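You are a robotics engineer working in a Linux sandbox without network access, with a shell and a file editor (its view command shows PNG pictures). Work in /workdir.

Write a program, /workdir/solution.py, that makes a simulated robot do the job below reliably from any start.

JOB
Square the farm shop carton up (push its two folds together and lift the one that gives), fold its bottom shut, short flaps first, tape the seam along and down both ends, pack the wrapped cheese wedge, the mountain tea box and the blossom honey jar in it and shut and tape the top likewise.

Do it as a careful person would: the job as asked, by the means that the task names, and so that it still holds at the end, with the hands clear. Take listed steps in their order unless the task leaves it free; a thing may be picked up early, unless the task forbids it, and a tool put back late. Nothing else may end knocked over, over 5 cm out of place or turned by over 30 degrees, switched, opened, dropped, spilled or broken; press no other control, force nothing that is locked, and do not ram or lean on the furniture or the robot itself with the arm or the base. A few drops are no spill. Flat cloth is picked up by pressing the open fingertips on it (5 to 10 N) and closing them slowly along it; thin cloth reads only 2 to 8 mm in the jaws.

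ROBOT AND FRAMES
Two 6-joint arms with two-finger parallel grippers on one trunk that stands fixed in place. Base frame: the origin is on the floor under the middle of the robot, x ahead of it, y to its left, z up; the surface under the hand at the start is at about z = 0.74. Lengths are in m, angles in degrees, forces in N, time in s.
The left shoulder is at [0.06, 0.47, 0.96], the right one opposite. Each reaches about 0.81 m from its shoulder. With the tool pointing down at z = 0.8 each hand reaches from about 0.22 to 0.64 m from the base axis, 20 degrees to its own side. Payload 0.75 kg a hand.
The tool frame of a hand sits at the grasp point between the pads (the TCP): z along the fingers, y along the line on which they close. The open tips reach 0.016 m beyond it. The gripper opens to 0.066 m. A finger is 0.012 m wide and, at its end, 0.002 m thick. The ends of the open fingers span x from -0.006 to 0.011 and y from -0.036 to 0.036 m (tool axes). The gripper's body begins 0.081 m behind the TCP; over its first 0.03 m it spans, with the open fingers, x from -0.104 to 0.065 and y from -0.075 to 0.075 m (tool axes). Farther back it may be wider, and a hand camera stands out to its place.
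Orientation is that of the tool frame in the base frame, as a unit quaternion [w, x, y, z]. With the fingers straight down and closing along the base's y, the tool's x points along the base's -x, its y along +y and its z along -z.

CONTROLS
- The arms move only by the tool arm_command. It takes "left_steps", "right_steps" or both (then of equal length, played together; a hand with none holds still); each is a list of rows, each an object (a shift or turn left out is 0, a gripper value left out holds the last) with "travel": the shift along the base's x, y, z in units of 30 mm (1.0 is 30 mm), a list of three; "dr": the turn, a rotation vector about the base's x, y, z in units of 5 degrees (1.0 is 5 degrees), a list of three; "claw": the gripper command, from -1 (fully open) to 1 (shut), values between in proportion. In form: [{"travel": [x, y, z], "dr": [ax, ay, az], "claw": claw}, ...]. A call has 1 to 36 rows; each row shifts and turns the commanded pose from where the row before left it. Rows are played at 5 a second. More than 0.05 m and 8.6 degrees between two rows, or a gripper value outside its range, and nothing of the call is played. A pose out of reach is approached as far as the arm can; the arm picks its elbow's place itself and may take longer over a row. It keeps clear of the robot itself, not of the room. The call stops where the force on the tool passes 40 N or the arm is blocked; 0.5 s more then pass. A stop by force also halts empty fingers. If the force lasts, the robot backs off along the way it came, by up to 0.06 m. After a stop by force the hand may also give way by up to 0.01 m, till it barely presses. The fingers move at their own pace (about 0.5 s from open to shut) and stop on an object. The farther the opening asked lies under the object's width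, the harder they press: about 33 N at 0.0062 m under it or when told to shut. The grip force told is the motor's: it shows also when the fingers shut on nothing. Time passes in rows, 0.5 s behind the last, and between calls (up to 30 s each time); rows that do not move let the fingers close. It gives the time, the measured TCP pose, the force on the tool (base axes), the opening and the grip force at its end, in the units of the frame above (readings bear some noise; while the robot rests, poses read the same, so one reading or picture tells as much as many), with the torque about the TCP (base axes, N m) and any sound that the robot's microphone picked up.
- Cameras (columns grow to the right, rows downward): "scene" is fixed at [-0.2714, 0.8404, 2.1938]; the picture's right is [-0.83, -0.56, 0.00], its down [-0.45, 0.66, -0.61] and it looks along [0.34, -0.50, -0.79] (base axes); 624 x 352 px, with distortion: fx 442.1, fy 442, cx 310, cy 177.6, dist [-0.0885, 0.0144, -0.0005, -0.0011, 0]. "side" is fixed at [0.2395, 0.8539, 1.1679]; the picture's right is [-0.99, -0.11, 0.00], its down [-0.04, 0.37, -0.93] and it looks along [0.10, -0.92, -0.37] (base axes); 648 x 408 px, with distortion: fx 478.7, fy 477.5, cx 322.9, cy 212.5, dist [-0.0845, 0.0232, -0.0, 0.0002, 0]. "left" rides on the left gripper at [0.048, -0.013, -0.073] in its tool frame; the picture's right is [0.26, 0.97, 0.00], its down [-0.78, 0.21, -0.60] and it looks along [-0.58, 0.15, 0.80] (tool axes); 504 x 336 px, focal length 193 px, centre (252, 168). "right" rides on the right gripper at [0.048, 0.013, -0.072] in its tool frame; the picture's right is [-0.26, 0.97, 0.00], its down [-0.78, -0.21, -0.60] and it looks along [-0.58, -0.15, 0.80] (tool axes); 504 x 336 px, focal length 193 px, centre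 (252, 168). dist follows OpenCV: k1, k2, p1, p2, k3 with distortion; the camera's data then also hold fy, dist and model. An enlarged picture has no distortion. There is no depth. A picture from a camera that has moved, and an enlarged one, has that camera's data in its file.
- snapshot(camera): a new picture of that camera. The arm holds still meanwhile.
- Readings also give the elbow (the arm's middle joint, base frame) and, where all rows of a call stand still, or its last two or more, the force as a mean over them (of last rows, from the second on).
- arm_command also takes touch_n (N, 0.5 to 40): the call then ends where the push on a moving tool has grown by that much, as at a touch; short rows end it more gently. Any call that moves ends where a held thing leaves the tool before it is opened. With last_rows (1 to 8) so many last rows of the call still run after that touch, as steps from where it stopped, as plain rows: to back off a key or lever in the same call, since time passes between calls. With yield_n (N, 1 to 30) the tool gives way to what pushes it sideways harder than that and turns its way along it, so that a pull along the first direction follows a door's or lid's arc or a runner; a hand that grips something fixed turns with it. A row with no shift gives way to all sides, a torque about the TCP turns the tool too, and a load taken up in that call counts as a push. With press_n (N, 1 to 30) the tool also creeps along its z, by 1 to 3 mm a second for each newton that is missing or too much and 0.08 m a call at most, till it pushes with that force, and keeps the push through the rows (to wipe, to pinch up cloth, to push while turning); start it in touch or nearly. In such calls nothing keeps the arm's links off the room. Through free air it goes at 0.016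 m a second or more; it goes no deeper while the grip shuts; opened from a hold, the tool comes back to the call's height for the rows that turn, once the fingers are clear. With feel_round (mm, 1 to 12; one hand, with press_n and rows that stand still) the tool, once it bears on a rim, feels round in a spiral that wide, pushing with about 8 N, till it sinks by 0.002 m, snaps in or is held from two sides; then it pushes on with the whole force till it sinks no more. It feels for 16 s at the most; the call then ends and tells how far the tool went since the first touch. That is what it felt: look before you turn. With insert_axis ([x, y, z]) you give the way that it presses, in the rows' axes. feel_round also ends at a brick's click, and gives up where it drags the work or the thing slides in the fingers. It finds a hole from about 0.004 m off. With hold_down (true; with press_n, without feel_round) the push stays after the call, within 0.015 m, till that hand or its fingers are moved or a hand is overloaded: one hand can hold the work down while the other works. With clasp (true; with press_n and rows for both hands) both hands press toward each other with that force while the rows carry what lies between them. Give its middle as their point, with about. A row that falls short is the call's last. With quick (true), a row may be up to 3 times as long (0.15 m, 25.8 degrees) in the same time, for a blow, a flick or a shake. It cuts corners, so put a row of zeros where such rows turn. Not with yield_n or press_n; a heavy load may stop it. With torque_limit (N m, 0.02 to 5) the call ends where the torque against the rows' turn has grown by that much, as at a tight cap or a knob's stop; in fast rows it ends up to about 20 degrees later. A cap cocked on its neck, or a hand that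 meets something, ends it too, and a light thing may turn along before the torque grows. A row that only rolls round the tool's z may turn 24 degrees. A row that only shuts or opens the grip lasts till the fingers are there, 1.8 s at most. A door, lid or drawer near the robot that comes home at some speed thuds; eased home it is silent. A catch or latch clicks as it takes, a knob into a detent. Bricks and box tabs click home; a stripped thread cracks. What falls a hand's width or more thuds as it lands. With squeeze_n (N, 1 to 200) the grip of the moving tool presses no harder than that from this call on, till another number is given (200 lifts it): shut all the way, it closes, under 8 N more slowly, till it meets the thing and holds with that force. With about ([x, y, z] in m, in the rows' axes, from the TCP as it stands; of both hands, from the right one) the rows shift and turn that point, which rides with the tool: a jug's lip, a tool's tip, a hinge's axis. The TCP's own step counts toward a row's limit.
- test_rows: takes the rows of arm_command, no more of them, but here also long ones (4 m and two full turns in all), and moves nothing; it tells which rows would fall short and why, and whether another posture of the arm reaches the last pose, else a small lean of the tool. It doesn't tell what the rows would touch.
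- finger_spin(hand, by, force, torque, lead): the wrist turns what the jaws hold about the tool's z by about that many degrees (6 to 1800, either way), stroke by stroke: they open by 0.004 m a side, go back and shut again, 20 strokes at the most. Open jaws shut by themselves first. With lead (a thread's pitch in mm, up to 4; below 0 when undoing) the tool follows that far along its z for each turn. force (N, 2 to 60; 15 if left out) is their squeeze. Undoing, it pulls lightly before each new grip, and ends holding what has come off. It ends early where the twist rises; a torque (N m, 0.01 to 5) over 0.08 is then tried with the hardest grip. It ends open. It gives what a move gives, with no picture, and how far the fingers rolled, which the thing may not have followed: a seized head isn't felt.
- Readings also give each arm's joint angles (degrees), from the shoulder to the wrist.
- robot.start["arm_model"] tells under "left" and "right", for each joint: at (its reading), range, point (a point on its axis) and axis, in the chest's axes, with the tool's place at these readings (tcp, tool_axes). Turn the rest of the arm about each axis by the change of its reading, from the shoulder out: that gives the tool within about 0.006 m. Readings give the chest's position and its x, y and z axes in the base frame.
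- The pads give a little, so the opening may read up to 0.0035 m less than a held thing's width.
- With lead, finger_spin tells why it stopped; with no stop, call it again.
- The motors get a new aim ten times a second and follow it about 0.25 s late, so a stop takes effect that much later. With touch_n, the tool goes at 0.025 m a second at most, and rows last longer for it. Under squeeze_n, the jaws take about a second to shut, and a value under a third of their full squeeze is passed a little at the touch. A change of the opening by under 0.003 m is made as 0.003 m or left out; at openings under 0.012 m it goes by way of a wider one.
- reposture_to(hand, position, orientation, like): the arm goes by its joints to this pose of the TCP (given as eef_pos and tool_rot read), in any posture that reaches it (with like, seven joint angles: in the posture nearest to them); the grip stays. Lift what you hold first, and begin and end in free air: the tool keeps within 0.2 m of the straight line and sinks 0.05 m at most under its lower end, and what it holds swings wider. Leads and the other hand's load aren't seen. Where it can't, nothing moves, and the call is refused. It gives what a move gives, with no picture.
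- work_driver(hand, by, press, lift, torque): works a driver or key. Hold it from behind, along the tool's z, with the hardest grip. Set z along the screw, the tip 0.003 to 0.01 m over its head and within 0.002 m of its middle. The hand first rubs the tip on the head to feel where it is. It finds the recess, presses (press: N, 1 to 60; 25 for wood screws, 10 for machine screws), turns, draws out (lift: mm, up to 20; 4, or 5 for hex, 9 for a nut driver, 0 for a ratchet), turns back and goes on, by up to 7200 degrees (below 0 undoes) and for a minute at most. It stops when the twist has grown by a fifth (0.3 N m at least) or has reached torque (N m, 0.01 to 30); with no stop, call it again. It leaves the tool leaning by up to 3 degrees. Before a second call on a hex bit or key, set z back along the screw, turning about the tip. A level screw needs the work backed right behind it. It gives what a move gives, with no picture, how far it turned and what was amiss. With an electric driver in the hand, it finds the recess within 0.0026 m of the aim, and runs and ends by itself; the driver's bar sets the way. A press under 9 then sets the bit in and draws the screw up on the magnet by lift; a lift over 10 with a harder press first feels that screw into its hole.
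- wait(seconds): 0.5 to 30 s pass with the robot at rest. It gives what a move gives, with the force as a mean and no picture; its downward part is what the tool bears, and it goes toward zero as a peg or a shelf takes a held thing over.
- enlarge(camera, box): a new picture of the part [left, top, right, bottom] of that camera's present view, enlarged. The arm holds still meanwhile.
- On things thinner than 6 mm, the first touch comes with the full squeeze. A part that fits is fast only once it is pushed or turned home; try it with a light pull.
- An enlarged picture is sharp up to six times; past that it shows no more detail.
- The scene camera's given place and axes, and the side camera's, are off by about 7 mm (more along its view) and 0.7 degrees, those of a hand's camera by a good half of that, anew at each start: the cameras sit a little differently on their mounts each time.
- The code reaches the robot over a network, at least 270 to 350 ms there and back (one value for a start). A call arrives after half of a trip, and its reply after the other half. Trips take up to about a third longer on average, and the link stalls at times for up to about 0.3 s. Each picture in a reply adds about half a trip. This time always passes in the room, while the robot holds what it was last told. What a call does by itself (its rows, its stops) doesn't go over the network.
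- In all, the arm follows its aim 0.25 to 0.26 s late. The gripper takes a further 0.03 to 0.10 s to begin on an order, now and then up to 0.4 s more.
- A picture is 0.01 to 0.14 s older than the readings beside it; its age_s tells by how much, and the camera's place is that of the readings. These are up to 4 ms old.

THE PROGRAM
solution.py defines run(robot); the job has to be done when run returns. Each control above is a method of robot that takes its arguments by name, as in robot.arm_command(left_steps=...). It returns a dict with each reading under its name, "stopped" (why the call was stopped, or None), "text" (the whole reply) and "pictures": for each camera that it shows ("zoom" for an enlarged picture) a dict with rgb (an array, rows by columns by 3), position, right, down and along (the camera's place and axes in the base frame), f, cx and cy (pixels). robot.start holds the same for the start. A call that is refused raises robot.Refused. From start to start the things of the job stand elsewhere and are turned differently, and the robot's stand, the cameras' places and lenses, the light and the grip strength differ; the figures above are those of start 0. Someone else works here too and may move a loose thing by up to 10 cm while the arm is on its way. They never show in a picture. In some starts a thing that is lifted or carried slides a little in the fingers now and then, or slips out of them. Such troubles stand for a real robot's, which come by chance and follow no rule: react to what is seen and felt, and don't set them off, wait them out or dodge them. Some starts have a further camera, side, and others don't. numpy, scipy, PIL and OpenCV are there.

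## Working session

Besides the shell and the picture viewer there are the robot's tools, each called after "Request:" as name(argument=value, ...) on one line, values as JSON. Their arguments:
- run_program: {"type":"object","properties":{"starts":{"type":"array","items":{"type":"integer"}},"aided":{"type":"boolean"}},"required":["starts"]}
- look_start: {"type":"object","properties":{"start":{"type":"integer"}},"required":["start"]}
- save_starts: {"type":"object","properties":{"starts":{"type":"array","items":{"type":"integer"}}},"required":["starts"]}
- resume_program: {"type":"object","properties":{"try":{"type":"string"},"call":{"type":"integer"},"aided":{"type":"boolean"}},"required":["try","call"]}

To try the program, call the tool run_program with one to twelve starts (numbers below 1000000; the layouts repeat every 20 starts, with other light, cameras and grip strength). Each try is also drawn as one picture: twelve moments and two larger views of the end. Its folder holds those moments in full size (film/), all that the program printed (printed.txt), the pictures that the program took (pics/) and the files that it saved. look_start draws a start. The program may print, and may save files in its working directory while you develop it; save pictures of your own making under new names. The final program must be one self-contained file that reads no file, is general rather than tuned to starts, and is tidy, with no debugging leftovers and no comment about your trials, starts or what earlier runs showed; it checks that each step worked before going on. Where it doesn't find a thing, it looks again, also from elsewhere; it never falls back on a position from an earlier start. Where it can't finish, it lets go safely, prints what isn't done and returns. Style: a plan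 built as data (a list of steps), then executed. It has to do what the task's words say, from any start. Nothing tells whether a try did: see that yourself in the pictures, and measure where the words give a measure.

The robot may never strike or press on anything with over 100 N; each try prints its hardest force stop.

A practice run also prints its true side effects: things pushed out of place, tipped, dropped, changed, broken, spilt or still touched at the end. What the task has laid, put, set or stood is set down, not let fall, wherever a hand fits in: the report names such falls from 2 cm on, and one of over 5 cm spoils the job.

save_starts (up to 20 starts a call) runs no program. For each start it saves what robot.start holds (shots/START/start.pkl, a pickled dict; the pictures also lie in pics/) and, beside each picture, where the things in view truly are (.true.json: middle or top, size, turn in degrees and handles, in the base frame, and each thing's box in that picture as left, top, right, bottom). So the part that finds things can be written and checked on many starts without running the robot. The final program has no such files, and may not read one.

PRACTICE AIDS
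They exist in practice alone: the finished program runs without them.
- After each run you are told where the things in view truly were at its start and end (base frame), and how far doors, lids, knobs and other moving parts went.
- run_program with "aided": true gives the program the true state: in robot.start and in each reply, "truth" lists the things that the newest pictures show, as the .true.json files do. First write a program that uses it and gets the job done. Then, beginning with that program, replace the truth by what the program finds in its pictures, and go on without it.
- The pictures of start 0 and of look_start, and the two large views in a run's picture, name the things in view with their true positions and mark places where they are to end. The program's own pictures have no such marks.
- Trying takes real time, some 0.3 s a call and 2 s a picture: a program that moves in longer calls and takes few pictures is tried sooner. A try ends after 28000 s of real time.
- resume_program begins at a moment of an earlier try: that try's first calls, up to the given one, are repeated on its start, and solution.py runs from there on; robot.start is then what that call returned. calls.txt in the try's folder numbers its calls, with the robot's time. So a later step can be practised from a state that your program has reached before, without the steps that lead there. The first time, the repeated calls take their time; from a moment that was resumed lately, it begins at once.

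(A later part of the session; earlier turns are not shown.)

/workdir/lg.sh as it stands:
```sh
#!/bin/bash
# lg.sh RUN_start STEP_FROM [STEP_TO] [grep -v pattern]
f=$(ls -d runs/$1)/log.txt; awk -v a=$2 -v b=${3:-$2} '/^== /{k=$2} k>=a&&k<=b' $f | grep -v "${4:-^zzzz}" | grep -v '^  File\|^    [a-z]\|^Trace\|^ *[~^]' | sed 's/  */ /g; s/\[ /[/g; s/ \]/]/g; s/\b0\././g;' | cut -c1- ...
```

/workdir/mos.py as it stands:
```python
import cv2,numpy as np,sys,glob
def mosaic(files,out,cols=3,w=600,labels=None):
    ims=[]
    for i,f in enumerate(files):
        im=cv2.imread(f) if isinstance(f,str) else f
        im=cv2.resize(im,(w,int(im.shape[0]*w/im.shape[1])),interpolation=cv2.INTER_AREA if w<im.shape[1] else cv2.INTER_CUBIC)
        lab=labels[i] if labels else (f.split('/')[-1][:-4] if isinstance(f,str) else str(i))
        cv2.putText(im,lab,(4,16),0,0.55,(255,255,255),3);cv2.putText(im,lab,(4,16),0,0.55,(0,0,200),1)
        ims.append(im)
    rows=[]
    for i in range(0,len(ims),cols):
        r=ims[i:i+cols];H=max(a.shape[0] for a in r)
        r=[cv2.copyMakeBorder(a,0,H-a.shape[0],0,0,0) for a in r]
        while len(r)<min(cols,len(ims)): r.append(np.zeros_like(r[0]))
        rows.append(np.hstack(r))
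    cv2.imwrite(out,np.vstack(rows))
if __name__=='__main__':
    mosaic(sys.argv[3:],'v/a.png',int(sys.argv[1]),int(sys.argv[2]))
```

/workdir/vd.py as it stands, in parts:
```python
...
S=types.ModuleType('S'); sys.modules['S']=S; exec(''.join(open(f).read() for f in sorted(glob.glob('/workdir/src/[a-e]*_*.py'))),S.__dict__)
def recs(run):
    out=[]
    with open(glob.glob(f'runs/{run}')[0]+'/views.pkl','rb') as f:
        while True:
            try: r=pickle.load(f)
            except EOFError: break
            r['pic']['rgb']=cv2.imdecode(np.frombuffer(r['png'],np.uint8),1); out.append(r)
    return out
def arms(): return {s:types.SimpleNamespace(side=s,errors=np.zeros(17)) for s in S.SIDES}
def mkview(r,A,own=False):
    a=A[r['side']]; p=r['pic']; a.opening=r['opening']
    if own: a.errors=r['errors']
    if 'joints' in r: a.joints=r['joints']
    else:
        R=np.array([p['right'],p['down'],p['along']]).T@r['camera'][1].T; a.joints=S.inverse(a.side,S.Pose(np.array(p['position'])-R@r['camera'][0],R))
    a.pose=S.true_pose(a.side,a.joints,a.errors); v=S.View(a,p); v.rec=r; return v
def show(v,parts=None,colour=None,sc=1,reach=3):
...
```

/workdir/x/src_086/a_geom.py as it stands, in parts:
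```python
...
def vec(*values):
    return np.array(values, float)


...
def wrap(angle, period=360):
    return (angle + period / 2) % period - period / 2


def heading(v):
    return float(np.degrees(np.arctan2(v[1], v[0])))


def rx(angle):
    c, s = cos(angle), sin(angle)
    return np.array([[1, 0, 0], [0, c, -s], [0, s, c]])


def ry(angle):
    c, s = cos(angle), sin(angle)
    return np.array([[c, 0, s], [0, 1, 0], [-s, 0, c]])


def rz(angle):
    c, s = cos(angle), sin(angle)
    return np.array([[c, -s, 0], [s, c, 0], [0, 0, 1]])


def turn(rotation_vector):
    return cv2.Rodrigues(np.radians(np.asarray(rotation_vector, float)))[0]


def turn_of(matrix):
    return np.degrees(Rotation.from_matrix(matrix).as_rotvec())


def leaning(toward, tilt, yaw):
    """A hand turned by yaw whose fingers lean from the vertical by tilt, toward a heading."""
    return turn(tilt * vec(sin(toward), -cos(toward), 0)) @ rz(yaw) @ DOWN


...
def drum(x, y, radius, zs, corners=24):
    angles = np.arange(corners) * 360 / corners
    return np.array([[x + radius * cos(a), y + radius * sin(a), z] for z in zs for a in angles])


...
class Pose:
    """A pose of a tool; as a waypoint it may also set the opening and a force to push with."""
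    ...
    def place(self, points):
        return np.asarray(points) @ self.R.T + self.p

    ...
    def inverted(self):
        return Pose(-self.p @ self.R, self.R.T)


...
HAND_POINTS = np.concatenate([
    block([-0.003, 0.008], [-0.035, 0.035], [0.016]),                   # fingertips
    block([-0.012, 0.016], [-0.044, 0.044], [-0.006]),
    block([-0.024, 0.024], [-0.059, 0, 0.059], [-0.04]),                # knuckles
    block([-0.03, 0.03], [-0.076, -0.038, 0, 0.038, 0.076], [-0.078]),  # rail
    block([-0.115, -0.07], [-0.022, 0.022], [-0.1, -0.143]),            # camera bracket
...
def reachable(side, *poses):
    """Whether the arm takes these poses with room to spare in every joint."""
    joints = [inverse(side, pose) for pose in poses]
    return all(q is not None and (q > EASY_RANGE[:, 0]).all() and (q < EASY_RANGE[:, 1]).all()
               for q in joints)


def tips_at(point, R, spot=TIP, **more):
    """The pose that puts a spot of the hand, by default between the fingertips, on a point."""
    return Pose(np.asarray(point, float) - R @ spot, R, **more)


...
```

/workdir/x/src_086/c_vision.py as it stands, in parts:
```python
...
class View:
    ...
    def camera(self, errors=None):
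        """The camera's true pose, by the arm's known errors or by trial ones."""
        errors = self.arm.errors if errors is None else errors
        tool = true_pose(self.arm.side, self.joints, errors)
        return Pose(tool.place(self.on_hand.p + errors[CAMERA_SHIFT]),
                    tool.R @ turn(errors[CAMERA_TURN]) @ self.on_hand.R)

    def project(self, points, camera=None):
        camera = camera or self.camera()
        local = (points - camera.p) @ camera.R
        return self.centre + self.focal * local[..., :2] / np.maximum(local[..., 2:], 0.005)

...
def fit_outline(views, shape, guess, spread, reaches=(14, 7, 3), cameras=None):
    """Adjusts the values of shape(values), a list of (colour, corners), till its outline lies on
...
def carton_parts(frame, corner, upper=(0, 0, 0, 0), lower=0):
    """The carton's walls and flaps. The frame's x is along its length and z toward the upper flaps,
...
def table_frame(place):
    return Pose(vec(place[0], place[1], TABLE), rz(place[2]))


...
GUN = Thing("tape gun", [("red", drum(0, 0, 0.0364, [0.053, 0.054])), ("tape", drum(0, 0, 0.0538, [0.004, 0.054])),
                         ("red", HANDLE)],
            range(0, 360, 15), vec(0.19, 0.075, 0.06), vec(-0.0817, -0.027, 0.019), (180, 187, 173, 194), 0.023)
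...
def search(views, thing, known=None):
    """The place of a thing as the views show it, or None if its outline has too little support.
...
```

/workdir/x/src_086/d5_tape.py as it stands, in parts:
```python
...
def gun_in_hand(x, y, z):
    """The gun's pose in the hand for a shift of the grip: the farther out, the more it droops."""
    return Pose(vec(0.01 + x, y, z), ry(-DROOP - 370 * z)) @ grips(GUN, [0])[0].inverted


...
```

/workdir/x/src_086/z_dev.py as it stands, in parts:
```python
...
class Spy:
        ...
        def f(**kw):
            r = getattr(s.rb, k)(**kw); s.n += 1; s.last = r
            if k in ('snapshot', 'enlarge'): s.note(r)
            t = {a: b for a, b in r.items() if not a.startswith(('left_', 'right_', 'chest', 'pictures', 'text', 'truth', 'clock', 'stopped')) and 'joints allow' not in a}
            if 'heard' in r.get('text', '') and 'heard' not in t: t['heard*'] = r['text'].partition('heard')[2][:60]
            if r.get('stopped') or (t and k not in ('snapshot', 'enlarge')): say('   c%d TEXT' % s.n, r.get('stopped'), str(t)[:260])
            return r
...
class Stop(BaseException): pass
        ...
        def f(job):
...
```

```bash
cd /workdir; W=125 ./lg.sh 087_start4 8 10 "TEXT None\|search\|^ c[0-9]* r " | head -40; cat vd.py; python3 - <<'E'
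from vd import *
R=[r for r in recs('087_start4') if r['tag']==10]
ims=[cv2.imdecode(np.frombuffer(r['png'],np.uint8),1) for r in R]
print([(r['n'],r['side']) for r in R])
L=[i for i,r in zip(ims,R) if r['side']=='left']; Rr=[i for i,r in zip(ims,R) if r['side']=='right']
cv2.imwrite('v/a.png',np.vstack([np.hstack(L[:2]),np.hstack([L[2],Rr[1]]),np.hstack(L[-2:])]))
E
```

```text
== 8 fold the bottom's long flaps (call 167)
 c168 l [.4 .088 1.042] e [.2 .1 -3.1] [-.3 .1 .6] F [1 -1 5] w .0496 q [-36 21 71 -34 78 -9]
 c169 l [.39 .061 1.003] e [. .9 -.8] [.3 -.1 .2] F [1 -1 4] w .0496 q [-39 24 74 -34 72 -8]
 c170 l [.33 .009 .953] e [12.5 5.5 7.1] [-.7 -1.3 .2] F [9 -7 5] w .0491 q [-58 18 93 -8 37 -34]
 c171 l [.295 .009 .936] e [12.4 2.9 7.6] [-.4 -1.3 .] F [3 0 14] w .0489 q [-74 22 92 39 51 -71]
 TRUE c174 [.358 -.015 .868] hd -20.1 Zz -1.00 th 92 bbf=90 fbf=90 lbf=95 rbf=94
 carton [.36 -.014 -19.744 88.204 85.605 83.195 86.519 89.411] support [.88]
== 9 take the tape gun (call 174)
== 10 tape the bottom's far end (call 189)
 HELD c193 tape gun [8. -2. 10.] sup .52 err mm [9. 7. -4.]
 rec c194 hover @135 8 12 p69 ax -0 2 in -4 -4 -3 C -2 -2 -0
 rec c200 lifted @128 -11 -45 p79 ax -3 8 in -2 -4 -3 C -2 -2 -0
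c204 125 0 -45 f9 e -2 0 -4 M-1.1 @125 -20 -38 p79 ax 9 13 in -11 -6 8 C -9 -9 -1 
 rec c206 pressed @128 -19 -38 p78 ax 10 13 in -12 -6 8 C -9 -9 -1
..c212 125 0 -24 f9 e -3 0 -4 M-.9 @126 -19 -19 p78 ax 10 13 in -12 -6 8 C -9 -10 -1 
.. rec c217 lifted @149 -11 -15 p75 ax 2 11 in -7 -5 1 C -9 -9 -1
 rec c222 lifted @150 -25 -48 p75 ax 4 11 in -7 -5 1 C -9 -9 -1
c226 125 -12 -45 f10 e -6 1 -3 M-1.0 @128 -28 -42 p77 ax 9 12 in -9 -6 11 C -9 -9 -2 
 rec c228 pressed @128 -28 -42 p77 ax 9 12 in -9 -6 11 C -10 -9 -2
..c234 125 -12 -24 f10 e -7 2 -5 M-1.0 @128 -34 -21 p77 ax 12 14 in -12 -7 11 C -10 -9 -2 
.. rec c239 lifted @159 -19 -17 p73 ax 4 10 in -6 -4 3 C -10 -9 -2
 rec c244 lifted @162 7 -43 p73 ax 2 9 in -9 -3 3 C -10 -9 -2
c248 125 12 -45 f10 e -4 0 -4 M-1.4 @124 -3 -47 p79 ax 6 11 in -9 -4 10 C -10 -9 -2 R
 rec c250 pressed @127 -2 -47 p78 ax 6 11 in -9 -4 10 C -10 -9 -2
c255 125 12 -31 f10 e -5 1 -5 M-1.0 @127 -2 -34 p78 ax 6 11 in -9 -4 10 C -10 -9 -1 R
c258 125 12 -17 f10 e -4 1 -5 M-1.0 @126 -2 -20 p79 ax 6 11 in -9 -4 10 C -10 -9 -1 R
 rec c262 lifted @93 18 11 p72 ax 1 4 in -5 -2 -1 C -10 -9 -1
c266 81 12 12 f10 e 1 -2 8 M-.9 @91 10 16 p70 ax 1 -18 in -4 -2 -0 C -10 -9 -1 R
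 rec c268 pressed @88 9 15 p71 ax 2 -18 in -5 -1 -1 C -10 -9 -1
..c274 60 12 12 f10 e 3 -2 4 M-.8 @85 5 14 p67 ax 4 -16 in -7 -2 2 C -10 -9 -1 
..c278 39 12 12 f10 e 5 -3 1 M-.9 @77 -2 13 p64 ax 6 -14 in -9 -2 4 C -10 -9 -1 
c280 32 12 12 f10 e 6 -3 1 M-1.0 @73 -2 14 p63 ax 7 -14 in -9 -2 4 C -10 -9 -1 R
c284 11 12 12 f10 e 7 -3 0 M-.9 @55 -2 14 p63 ax 7 -14 in -9 -2 4 C -10 -9 -1 R
import pickle,cv2,numpy as np,glob,types,time,sys
from mos import mosaic
np.set_printoptions(precision=3,suppress=True,linewidth=200)
S=types.ModuleType('S'); sys.modules['S']=S; exec(''.join(open(f).read() for f in sorted(glob.glob('/workdir/src/[a-e]*_*.py'))),S.__dict__)
def recs(run):
    out=[]
    with open(glob.glob(f'runs/{run}')[0]+'/views.pkl','rb') as f:
        while True:
            try: r=pickle.load(f)
            except EOFError: break
            r['pic']['rgb']=cv2.imdecode(np.frombuffer(r['png'],np.uint8),1); out.append(r)
    return out
def arms(): return {s:types.SimpleNamespace(side=s,errors=np.zeros(17)) for s in S.SIDES}
def mkview(r,A,own=False):
    a=A[r['side']]; p=r['pic']; a.opening=r['opening']
    if own: a.errors=r['errors']
    if 'joints' in r: a.joints=r['joints']
    else:
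        R=np.array([p['right'],p['down'],p['along']]).T@r['camera'][1].T; a.joints=S.inverse(a.side,S.Pose(np.array(p['position'])-R@r['camera'][0],R))
    a.pose=S.true_pose(a.side,a.joints,a.errors); v=S.View(a,p); v.rec=r; return v
def show(v,parts=None,colour=None,sc=1,reach=3):
    im=v.rec['pic']['rgb'][:,:,::-1].copy()
    if colour:
        e=v.evidence(colour); im[e==0]=im[e==0]//2+(60,0,0); im[e>0]=im[e>0]//2+(0,110,0)
    im=cv2.resize(im,None,fx=sc,fy=sc,interpolation=cv2.INTER_CUBIC)
    if parts is not None:
        for p in v.project(S.points_of(S.outline(v,parts,v.camera()),parts)): cv2.circle(im,tuple(np.int32(np.clip((p+.5)*sc-.5,-1e4,1e4)*4)),4,(255,0,255),-1,shift=2)
        for p in S.match_edges(v,parts,v.camera(),reach)[1]: cv2.circle(im,tuple(np.int32(((p+.5)*sc-.5)*4)),3,(0,255,255),-1,shift=2)
    return im
def truth(R):
    T={}
    for r in R: T.update(r['truth'])
    return T
[(193, 'right'), (194, 'left'), (195, 'right'), (200, 'left'), (201, 'right'), (206, 'left'), (207, 'right'), (217, 'left'), (218, 'right'), (222, 'left'), (223, 'right'), (228, 'left'), (229, 'right'), (239, 'left'), (240, 'right'), (244, 'left'), (245, 'right'), (250, 'left'), (251, 'right'), (262, 'left'), (263, 'right'), (268, 'left'), (269, 'right')]
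```

View /workdir/v/a.png

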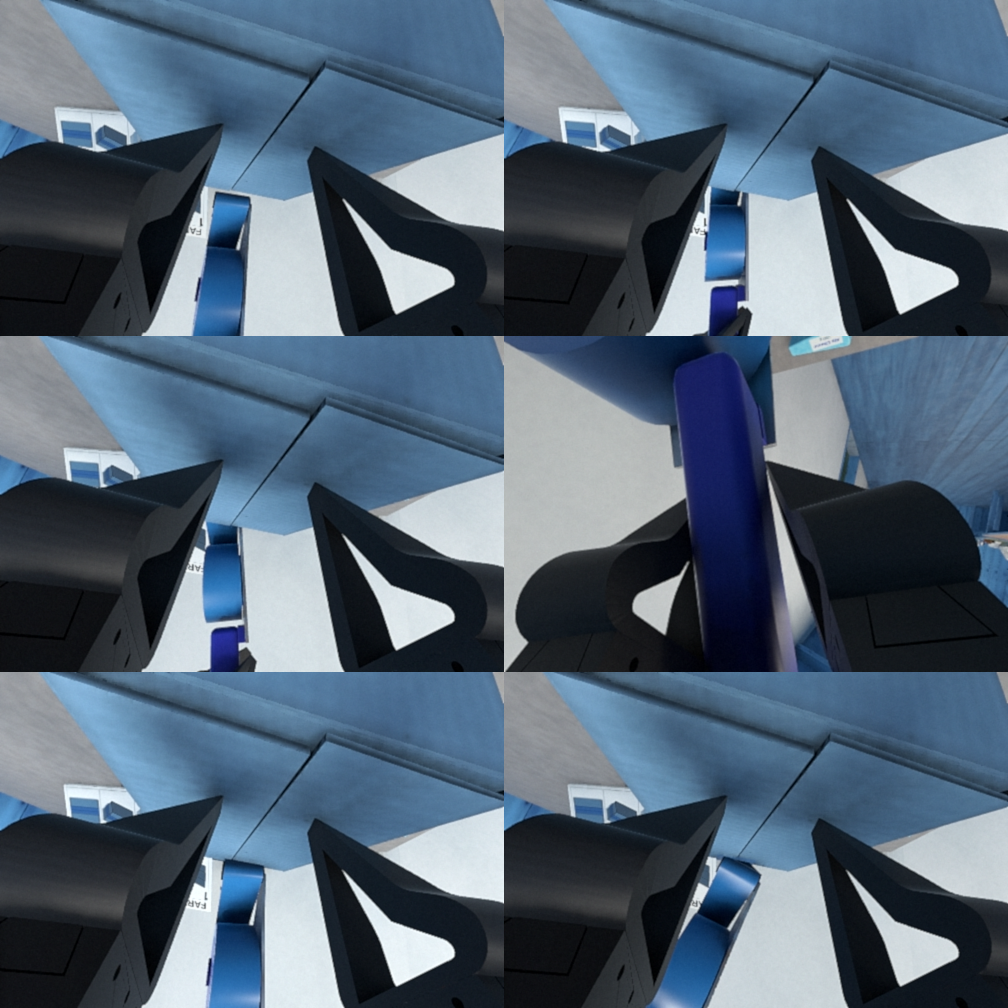

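```bash
cd /workdir; python3 - <<'E'
from vd import *
R=[r for r in recs('087_start4') if r['tag']==9]
V=[mkview(r,arms(),True) for r in R]
pl=S.search([V[1],V[0]],S.GUN); print(len(V),pl)
F=S.table_frame(pl); out=[]
for v in V[1:3]:
    A,B=np.meshgrid(np.arange(-.08,.16,.0005),np.arange(.07,-.11,-.0005)); px=v.project(F.place(np.stack([A,B,0*A+.053],-1).reshape(-1,3))).reshape(*A.shape,2).astype(np.float32)
    im=cv2.remap(v.rec['pic']['rgb'][:,:,::-1],px[...,0],px[...,1],cv2.INTER_CUBIC)
    for x in np.arange(-.08,.16,.02):
        for y in np.arange(.06,-.11,-.02): cv2.circle(im,(int(round((x+.08)/.0005)),int(round((.07-y)/.0005))),3 if abs(x)+abs(y)<1e-6 else 1,(255,255,0),-1)
    out.append(im); print(F.inverted.place(v.camera().p))
R=[r for r in recs('087_start4') if r['tag']==10 and r['side']=='left']
z=[cv2.resize(cv2.rotate(r['pic']['rgb'][165:336,170:290,::-1],cv2.ROTATE_180),(320,456),interpolation=cv2.INTER_CUBIC) for r in (R[0],R[1],R[-1])]
cv2.imwrite('v/a.png',np.vstack([np.hstack(out),np.hstack(z)]))
E
```

```text
4 [ 0.456 -0.657 -0.34 ]
[-0.082  0.146  0.36 ]
[-0.034 -0.042  0.216]
```

View /workdir/v/a.png

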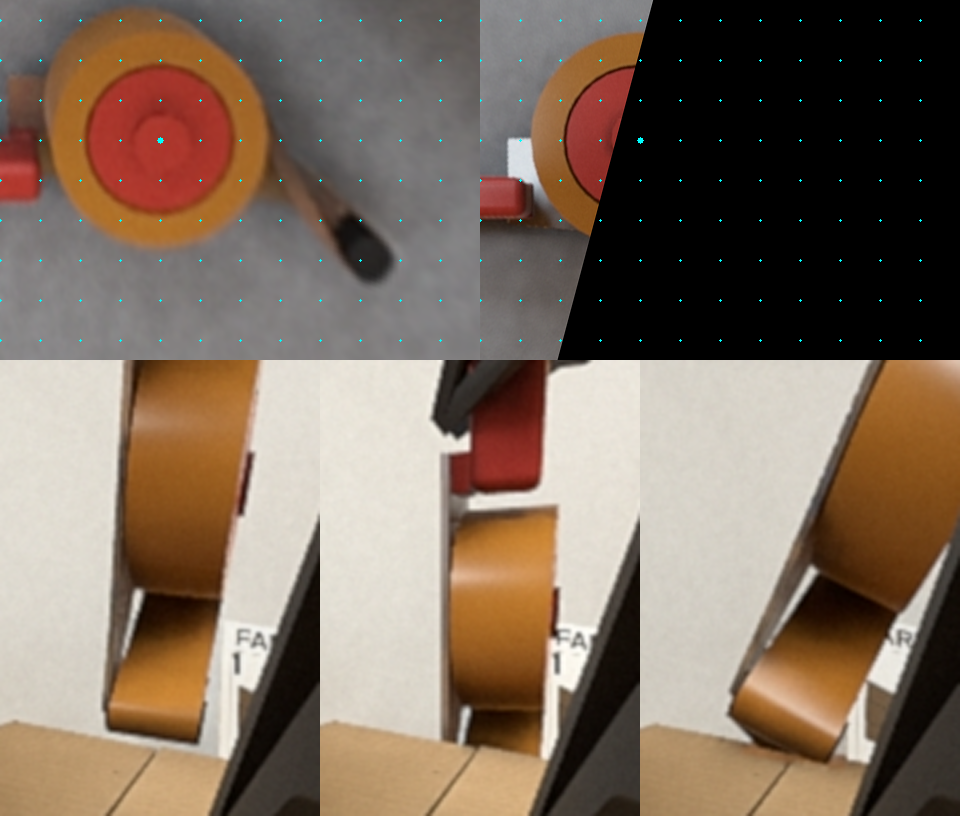

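```bash
cd /workdir; cat > t37.py <<'E'
from vd import *
import sys
def load(run):
    R={r['n']:r for r in recs(run)}; out=[]
    with open(f'runs/{run}/gun.pkl','rb') as f:
        while True:
            try: g=pickle.load(f)
            except EOFError: break
            g['L'],g['R']=R[g['n']],R[g['n']+1]; out.append(g)
    return out
STRIP=np.array([[x,y,z] for x,y in ((0.048,0.0244),(0.0946,-0.0672),(0.1,-0.0728),(0.107,-0.0738)) for z in (0.005,0.053)])
PARTS=[S.GUN.parts[1],("tape",STRIP),("red",S.HANDLE)]
def inhand(v):
    base=S.gun_in_hand(*v[:3]); return S.Pose(np.zeros(3),S.turn(base.R@v[3:]))@base
if __name__=='__main__':
  ims=[]; guess=None
  for g in load(sys.argv[1]):
    A=arms(); L,Rv=mkview(g['L'],A,True),mkview(g['R'],A,True); Rv.known[:]=True
    shape=lambda v:[(c,(Rv.tool@inhand(v)).place(p)) for c,p in PARTS]
    if g['what']=='hover': guess=np.zeros(6)
    t=time.time(); f=S.fit_outline([L,Rv],shape,guess,(.008,.0015,.005,5,3,5),(25,12,6,3)); guess=f.values
    G=Rv.tool@inhand(f.values); T=S.Pose(*g['gun']); C=S.Pose(*g['carton']); k=g['true_carton']; K=S.Pose(k[0],S.rz(S.wrap(S.heading(k[1][:,0]),180)))
    cs=lambda v:S.carton_parts(S.Pose(C.p+C.R@S.vec(*v[:3]),C.R@S.rz(v[3])),90,[90]*4,90)
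    fc=S.fit_outline([L],cs,np.zeros(4),(.004,.008,.002,2),(14,7,3)); C2=S.Pose(C.p+C.R@fc.values[:3],C.R@S.rz(fc.values[3]))
    I=lambda v:' '.join('%4.0f'%x for x in v)
    tr=K.inverted.place(T.place(S.ROLLER))*1000
    print(g['n'],'%-7s'%g['what'],I(f.values*([1000]*3+[1]*3)),f.matched,f.in_sight,'| abs',I((G.place(S.ROLLER)-T.place(S.ROLLER))@K.R*1000),'rot',I(S.turn_of(G.R@T.R.T)@K.R),'| C',I(fc.values*(1000,1000,1000,1)),'%.2f'%fc.support,'rel',I(C2.inverted.place(G.place(S.ROLLER))*1000-tr))
    ims.append(show(L,shape(f.values)+cs(fc.values),sc=2)[200:,200:700]); ims.append(cv2.resize(show(Rv,shape(f.values)),(500,472)))
  cv2.imwrite('v/a.png',np.vstack([np.hstack(ims[0:3]),np.hstack([ims[3],ims[4],ims[-2]])]))
E
python3 t37.py 087_start4
```

```text
194 hover      7   -1   11   -5   -6   -4 [44 73] [ 59 167] | abs    4    3   -5 rot   -1    0    0 | C   -3    2   -2    1 0.74 rel    4   -3   -2
200 lifted     7   -2   12   -5   -7   -4 [29 77] [ 72 169] | abs   -0   -4   -3 rot   -3    1    1 | C   -3    1   -2    1 0.71 rel    0   -9    0
206 pressed    9   -1   12  -10   -8    7 [29 92] [ 68 170] | abs   -0    0   -4 rot   -2    0   -2 | C   -1   -7   -2   -1 0.65 rel   -9   -2   -2
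217 lifted    11   -1   14   -8   -9    1 [38 87] [ 67 170] | abs    2   -0   -4 rot   -2    1    1 | C   -1   -7   -2   -1 0.65 rel   -7   -3   -2
222 lifted    11   -1   12   -5   -8    1 [26 78] [ 63 170] | abs   -0   -1   -3 rot   -2    0   -4 | C   -1   -7   -3   -1 0.64 rel   -9   -4   -1
228 pressed   13   -1   12   -7   -9   10 [26 96] [ 56 169] | abs   -0   -1   -2 rot   -2    0   -3 | C   -1   -7   -2   -1 0.61 rel  -10   -3   -0
239 lifted    14   -1   14   -5   -7    3 [36 77] [ 62 161] | abs    0    2   -4 rot   -0   -0   -5 | C   -1   -7   -2   -1 0.61 rel   -8   -1   -1
244 lifted    14   -0   18   -9   -8    3 [26 83] [ 79 163] | abs    5    1   -5 rot   -2   -0   -0 | C   -1   -7   -2   -1 0.67 rel   -4   -1   -3
250 pressed   15   -1   21  -11  -10    9 [29 99] [ 74 169] | abs   -1   -2   -5 rot   -3    1    1 | C   -1   -8   -2   -1 0.65 rel  -10   -4   -3
262 lifted    17   -1   22   -8   -7   -1 [40 82] [ 58 156] | abs    5    0   -6 rot   -2    0    1 | C    1   -8   -2   -1 0.60 rel   -6   -2   -4
268 pressed   17   -1   27  -10  -11   -3 [18 90] [ 40 154] | abs    3   -3  -11 rot   -5   -0    4 | C   -1   -7   -3   -1 0.65 rel   -7   -5   -8
```

View /workdir/v/a.png

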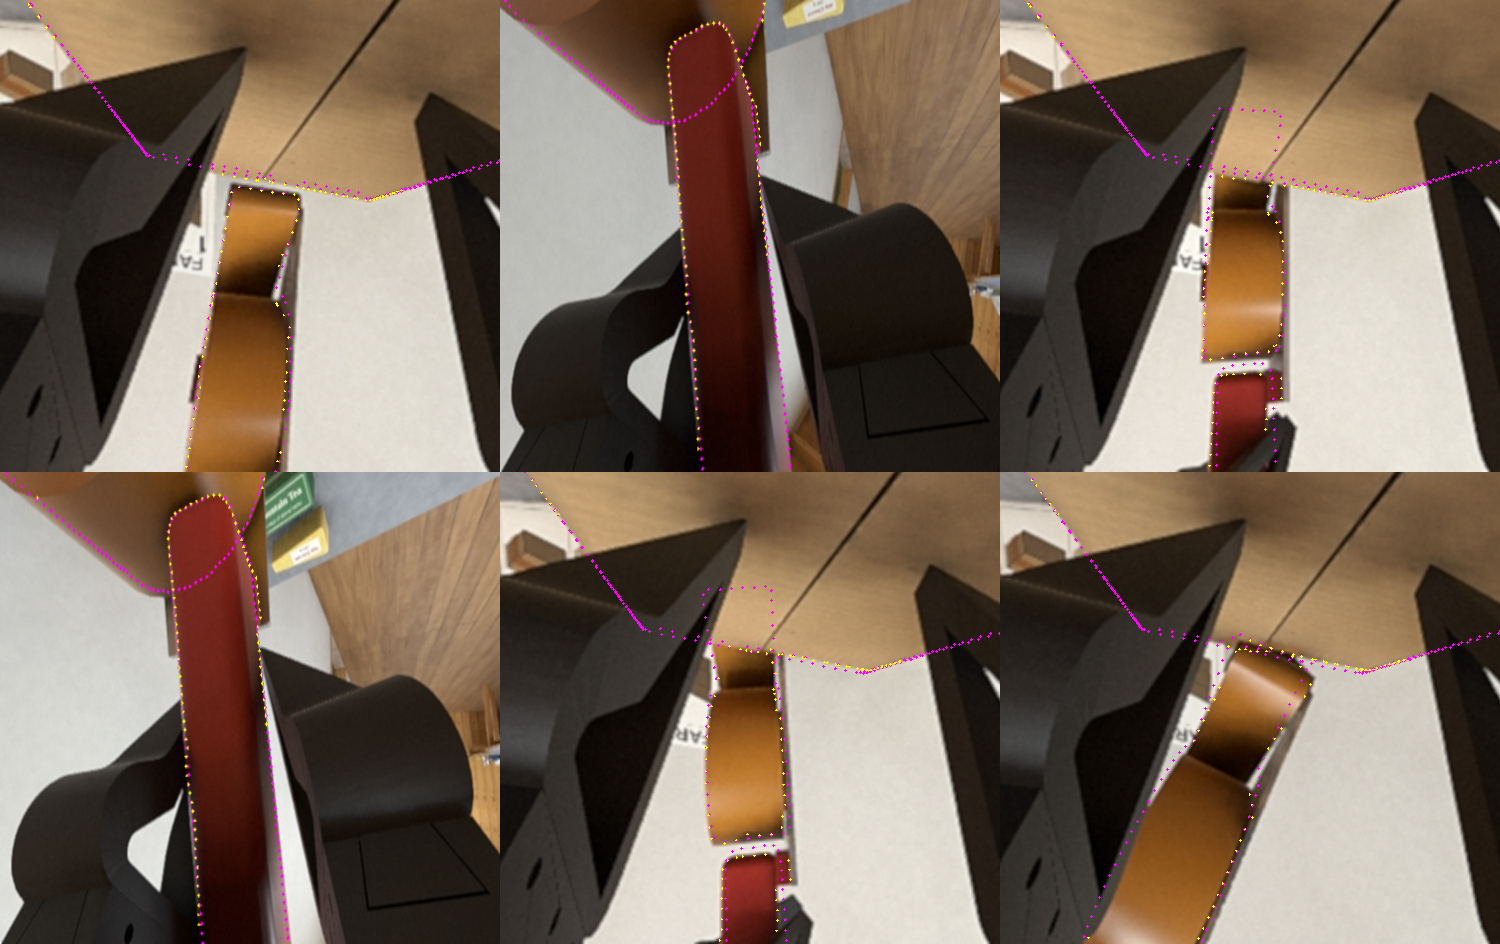

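```bash
cd /workdir; cat > t38.py <<'E'
from t37 import *
import itertools
g=load('087_start4')[0]; r=g['L']; cam=S.Pose(*r['camera']); X,Y,Z=np.eye(3); vec=S.vec
roll=np.r_[S.drum(0,0,.0538,[.004,.054],12),STRIP]
def gun(al,h,p,lean): return S.Pose(vec(al,0,S.FLAP_TOP+h),S.rx(lean)@S.ry(p)@S.rx(90))@S.Pose(-S.ROLLER,np.eye(3))
G=[gun(-.07,.012,38,15),gun(-.11,.012,35,15),gun(-.125,-.016,15,0),gun(-.125,-.045,24,0),gun(-.125,-.045,38,0)]
def hidden(T,op,P):
    L=T.inverted.place(P); c=cam.p; out=np.zeros(len(P),bool)
    for s in np.linspace(.02,.4,40):
        q=c+(L-c)*s; k=(0.018-q[:,2])/.063; ay=np.abs(q[:,1])-op/2
        out|=(k>0)&(k<1.6)&(q[:,0]>-.006-.022*np.minimum(k,1))&(q[:,0]<.011+.017*np.minimum(k,1))&(ay>-.003)&(ay<.005+.024*np.minimum(k,1))
    l=(L-c)@cam.R; u=193*l[:,:2]/np.maximum(l[:,2:],1e-3)
    return out|(np.abs(u[:,0])>245)|(np.abs(u[:,1])>162)
res=[]
for al,y,hd,tilt,yaw,op in itertools.product((.04,.06,.08),(.01,.04),range(-60,-141,-15),(25,35,45,55),range(0,360,15),(0,.066)):
    R=S.leaning(hd,tilt,yaw); spot=S.TIP+Y*op/2*(1 if R[2,1]<0 else -1)
    T=S.tips_at(vec(al,y,S.FLAP_TOP),R,spot); P=T.place(np.r_[S.HAND_POINTS[8:],S.HAND_CAMERA,S.HAND_CAMERA+(0,0,.012)])
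    if P[:,2].min()<S.FLAP_TOP+.012: continue
    if not all(S.reachable('left',S.Pose(S.WORK_PLACE+Z*h+d,S.rz(-18))@T) for h in(S.UPRIGHT,S.BOTTOM_UP) for d in(vec(.015,-.015,0),vec(-.02,0,0))): continue
    vis=[1-hidden(T,op,k.place(roll)).mean() for k in G]
    res.append((np.mean(vis)+min(vis),al,y,hd,tilt,yaw,op,np.round(vis,2),round(P[:,0].min(),3),round(abs(R[2,1])*op,3)))
res.sort(key=lambda r:-r[0])
for al in(.04,.06,.08):
  for op in(0,.066):
    for x in [r for r in res if r[1]==al and r[6]==op][:4]: print(x[1:])
E
python3 t38.py
```

```text
(0.04, 0.04, -105, 45, 255, 0, array([0.22, 0.31, 0.34, 0.38, 0.31]), np.float64(-0.022), np.float64(0.0))
(0.04, 0.04, -105, 35, 105, 0, array([0.19, 0.19, 0.25, 0.34, 0.28]), np.float64(-0.027), np.float64(0.0))
(0.04, 0.04, -105, 25, 105, 0, array([0.19, 0.19, 0.22, 0.34, 0.28]), np.float64(-0.031), np.float64(0.0))
(0.04, 0.01, -105, 35, 90, 0, array([0.19, 0.19, 0.19, 0.19, 0.19]), np.float64(-0.023), np.float64(0.0))
(0.04, 0.04, -105, 45, 195, 0.066, array([0.78, 0.75, 0.69, 0.66, 0.62]), np.float64(-0.044), np.float64(0.04))
(0.04, 0.04, -120, 45, 105, 0.066, array([0.41, 0.34, 0.44, 0.5 , 0.5 ]), np.float64(-0.033), np.float64(0.033))
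(0.04, 0.04, -90, 35, 195, 0.066, array([0.38, 0.31, 0.34, 0.44, 0.5 ]), np.float64(-0.071), np.float64(0.037))
(0.04, 0.04, -90, 25, 180, 0.066, array([0.28, 0.25, 0.44, 0.53, 0.5 ]), np.float64(-0.078), np.float64(0.028))
(0.06, 0.04, -105, 45, 255, 0, array([0.34, 0.16, 0.19, 0.34, 0.38]), np.float64(-0.002), np.float64(0.0))
(0.06, 0.04, -105, 45, 240, 0, array([0.09, 0.19, 0.41, 0.5 , 0.47]), np.float64(-0.004), np.float64(0.0))
(0.06, 0.04, -90, 35, 105, 0, array([0.19, 0.19, 0.16, 0.09, 0.09]), np.float64(-0.022), np.float64(0.0))
(0.06, 0.04, -90, 25, 105, 0, array([0.19, 0.09, 0.19, 0.09, 0.09]), np.float64(-0.022), np.float64(0.0))
(0.06, 0.04, -90, 35, 195, 0.066, array([0.38, 0.28, 0.34, 0.41, 0.44]), np.float64(-0.051), np.float64(0.037))
(0.06, 0.04, -75, 25, 180, 0.066, array([0.19, 0.19, 0.19, 0.31, 0.28]), np.float64(-0.075), np.float64(0.027))
(0.06, 0.04, -90, 45, 150, 0.066, array([0.19, 0.16, 0.28, 0.38, 0.31]), np.float64(-0.069), np.float64(0.04))
(0.06, 0.04, -105, 35, 90, 0.066, array([0.19, 0.19, 0.19, 0.25, 0.22]), np.float64(-0.035), np.float64(0.01))
(0.08, 0.04, -90, 35, 105, 0, array([0.19, 0.12, 0.19, 0.09, 0.09]), np.float64(-0.002), np.float64(0.0))
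(0.08, 0.04, -90, 35, 120, 0, array([0.09, 0.09, 0.09, 0.16, 0.12]), np.float64(-0.002), np.float64(0.0))
(0.08, 0.04, -90, 35, 255, 0, array([0.09, 0.06, 0.06, 0.09, 0.09]), np.float64(-0.002), np.float64(0.0))
(0.08, 0.04, -90, 45, 255, 0, array([0.12, 0.09, 0.03, 0.06, 0.12]), np.float64(-0.002), np.float64(0.0))
(0.08, 0.04, -90, 45, 150, 0.066, array([0.19, 0.16, 0.28, 0.34, 0.31]), np.float64(-0.049), np.float64(0.04))
(0.08, 0.04, -105, 35, 90, 0.066, array([0.19, 0.19, 0.19, 0.19, 0.19]), np.float64(-0.015), np.float64(0.01))
(0.08, 0.04, -105, 45, 105, 0.066, array([0.09, 0.09, 0.25, 0.22, 0.22]), np.float64(-0.014), np.float64(0.023))
(0.08, 0.04, -105, 35, 105, 0.066, array([0.09, 0.09, 0.19, 0.25, 0.22]), np.float64(-0.019), np.float64(0.019))
```

```bash
cd /workdir; sed -i 's/itertools.product((.04,.06,.08),(.01,.04),range(-60,-141,-15),(25,35,45,55),range(0,360,15),(0,.066))/itertools.product((.01,.025,.04),(.005,.015,.025),range(-90,-136,-7),(25,30,35,40,45,50),range(150,240,7),(.066,))/; /^for al in(.04/,$d' t38.py; cat >> t38.py <<'E'
for al in(.01,.025,.04):
  for y in(.005,.015,.025):
    for x in [r for r in res if r[1]==al and r[2]==y][:2]: print(*x[1:])
E
python3 t38.py
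```

```text
0.01 0.005 -104 45 192 0.066 [0.47 0.47 0.41 0.47 0.41] -0.078 0.042
0.01 0.005 -104 35 185 0.066 [0.38 0.34 0.5  0.56 0.59] -0.088 0.036
0.01 0.015 -111 40 185 0.066 [0.59 0.62 0.72 0.78 0.72] -0.074 0.038
0.01 0.015 -111 45 192 0.066 [0.66 0.66 0.56 0.56 0.56] -0.066 0.039
0.01 0.025 -111 45 192 0.066 [0.78 0.75 0.69 0.69 0.62] -0.066 0.039
0.01 0.025 -111 35 185 0.066 [0.56 0.56 0.72 0.81 0.69] -0.078 0.034
0.025 0.005 -104 40 185 0.066 [0.44 0.41 0.56 0.5  0.56] -0.07 0.04
0.025 0.005 -104 45 192 0.066 [0.47 0.47 0.38 0.47 0.41] -0.063 0.042
0.025 0.015 -104 45 192 0.066 [0.56 0.53 0.47 0.53 0.5 ] -0.063 0.042
0.025 0.015 -104 35 185 0.066 [0.47 0.44 0.56 0.66 0.59] -0.073 0.036
0.025 0.025 -104 40 192 0.066 [0.59 0.5  0.56 0.59 0.53] -0.066 0.038
0.025 0.025 -104 35 185 0.066 [0.47 0.47 0.56 0.66 0.59] -0.073 0.036
0.04 0.005 -90 30 178 0.066 [0.28 0.22 0.28 0.34 0.38] -0.079 0.033
0.04 0.005 -90 35 185 0.066 [0.25 0.22 0.25 0.41 0.38] -0.076 0.038
0.04 0.015 -97 35 185 0.066 [0.38 0.31 0.41 0.5  0.44] -0.067 0.037
0.04 0.015 -97 40 192 0.066 [0.34 0.31 0.41 0.38 0.38] -0.062 0.04
0.04 0.025 -97 35 185 0.066 [0.41 0.38 0.5  0.56 0.53] -0.067 0.037
0.04 0.025 -97 40 192 0.066 [0.44 0.34 0.44 0.5  0.47] -0.062 0.04
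```

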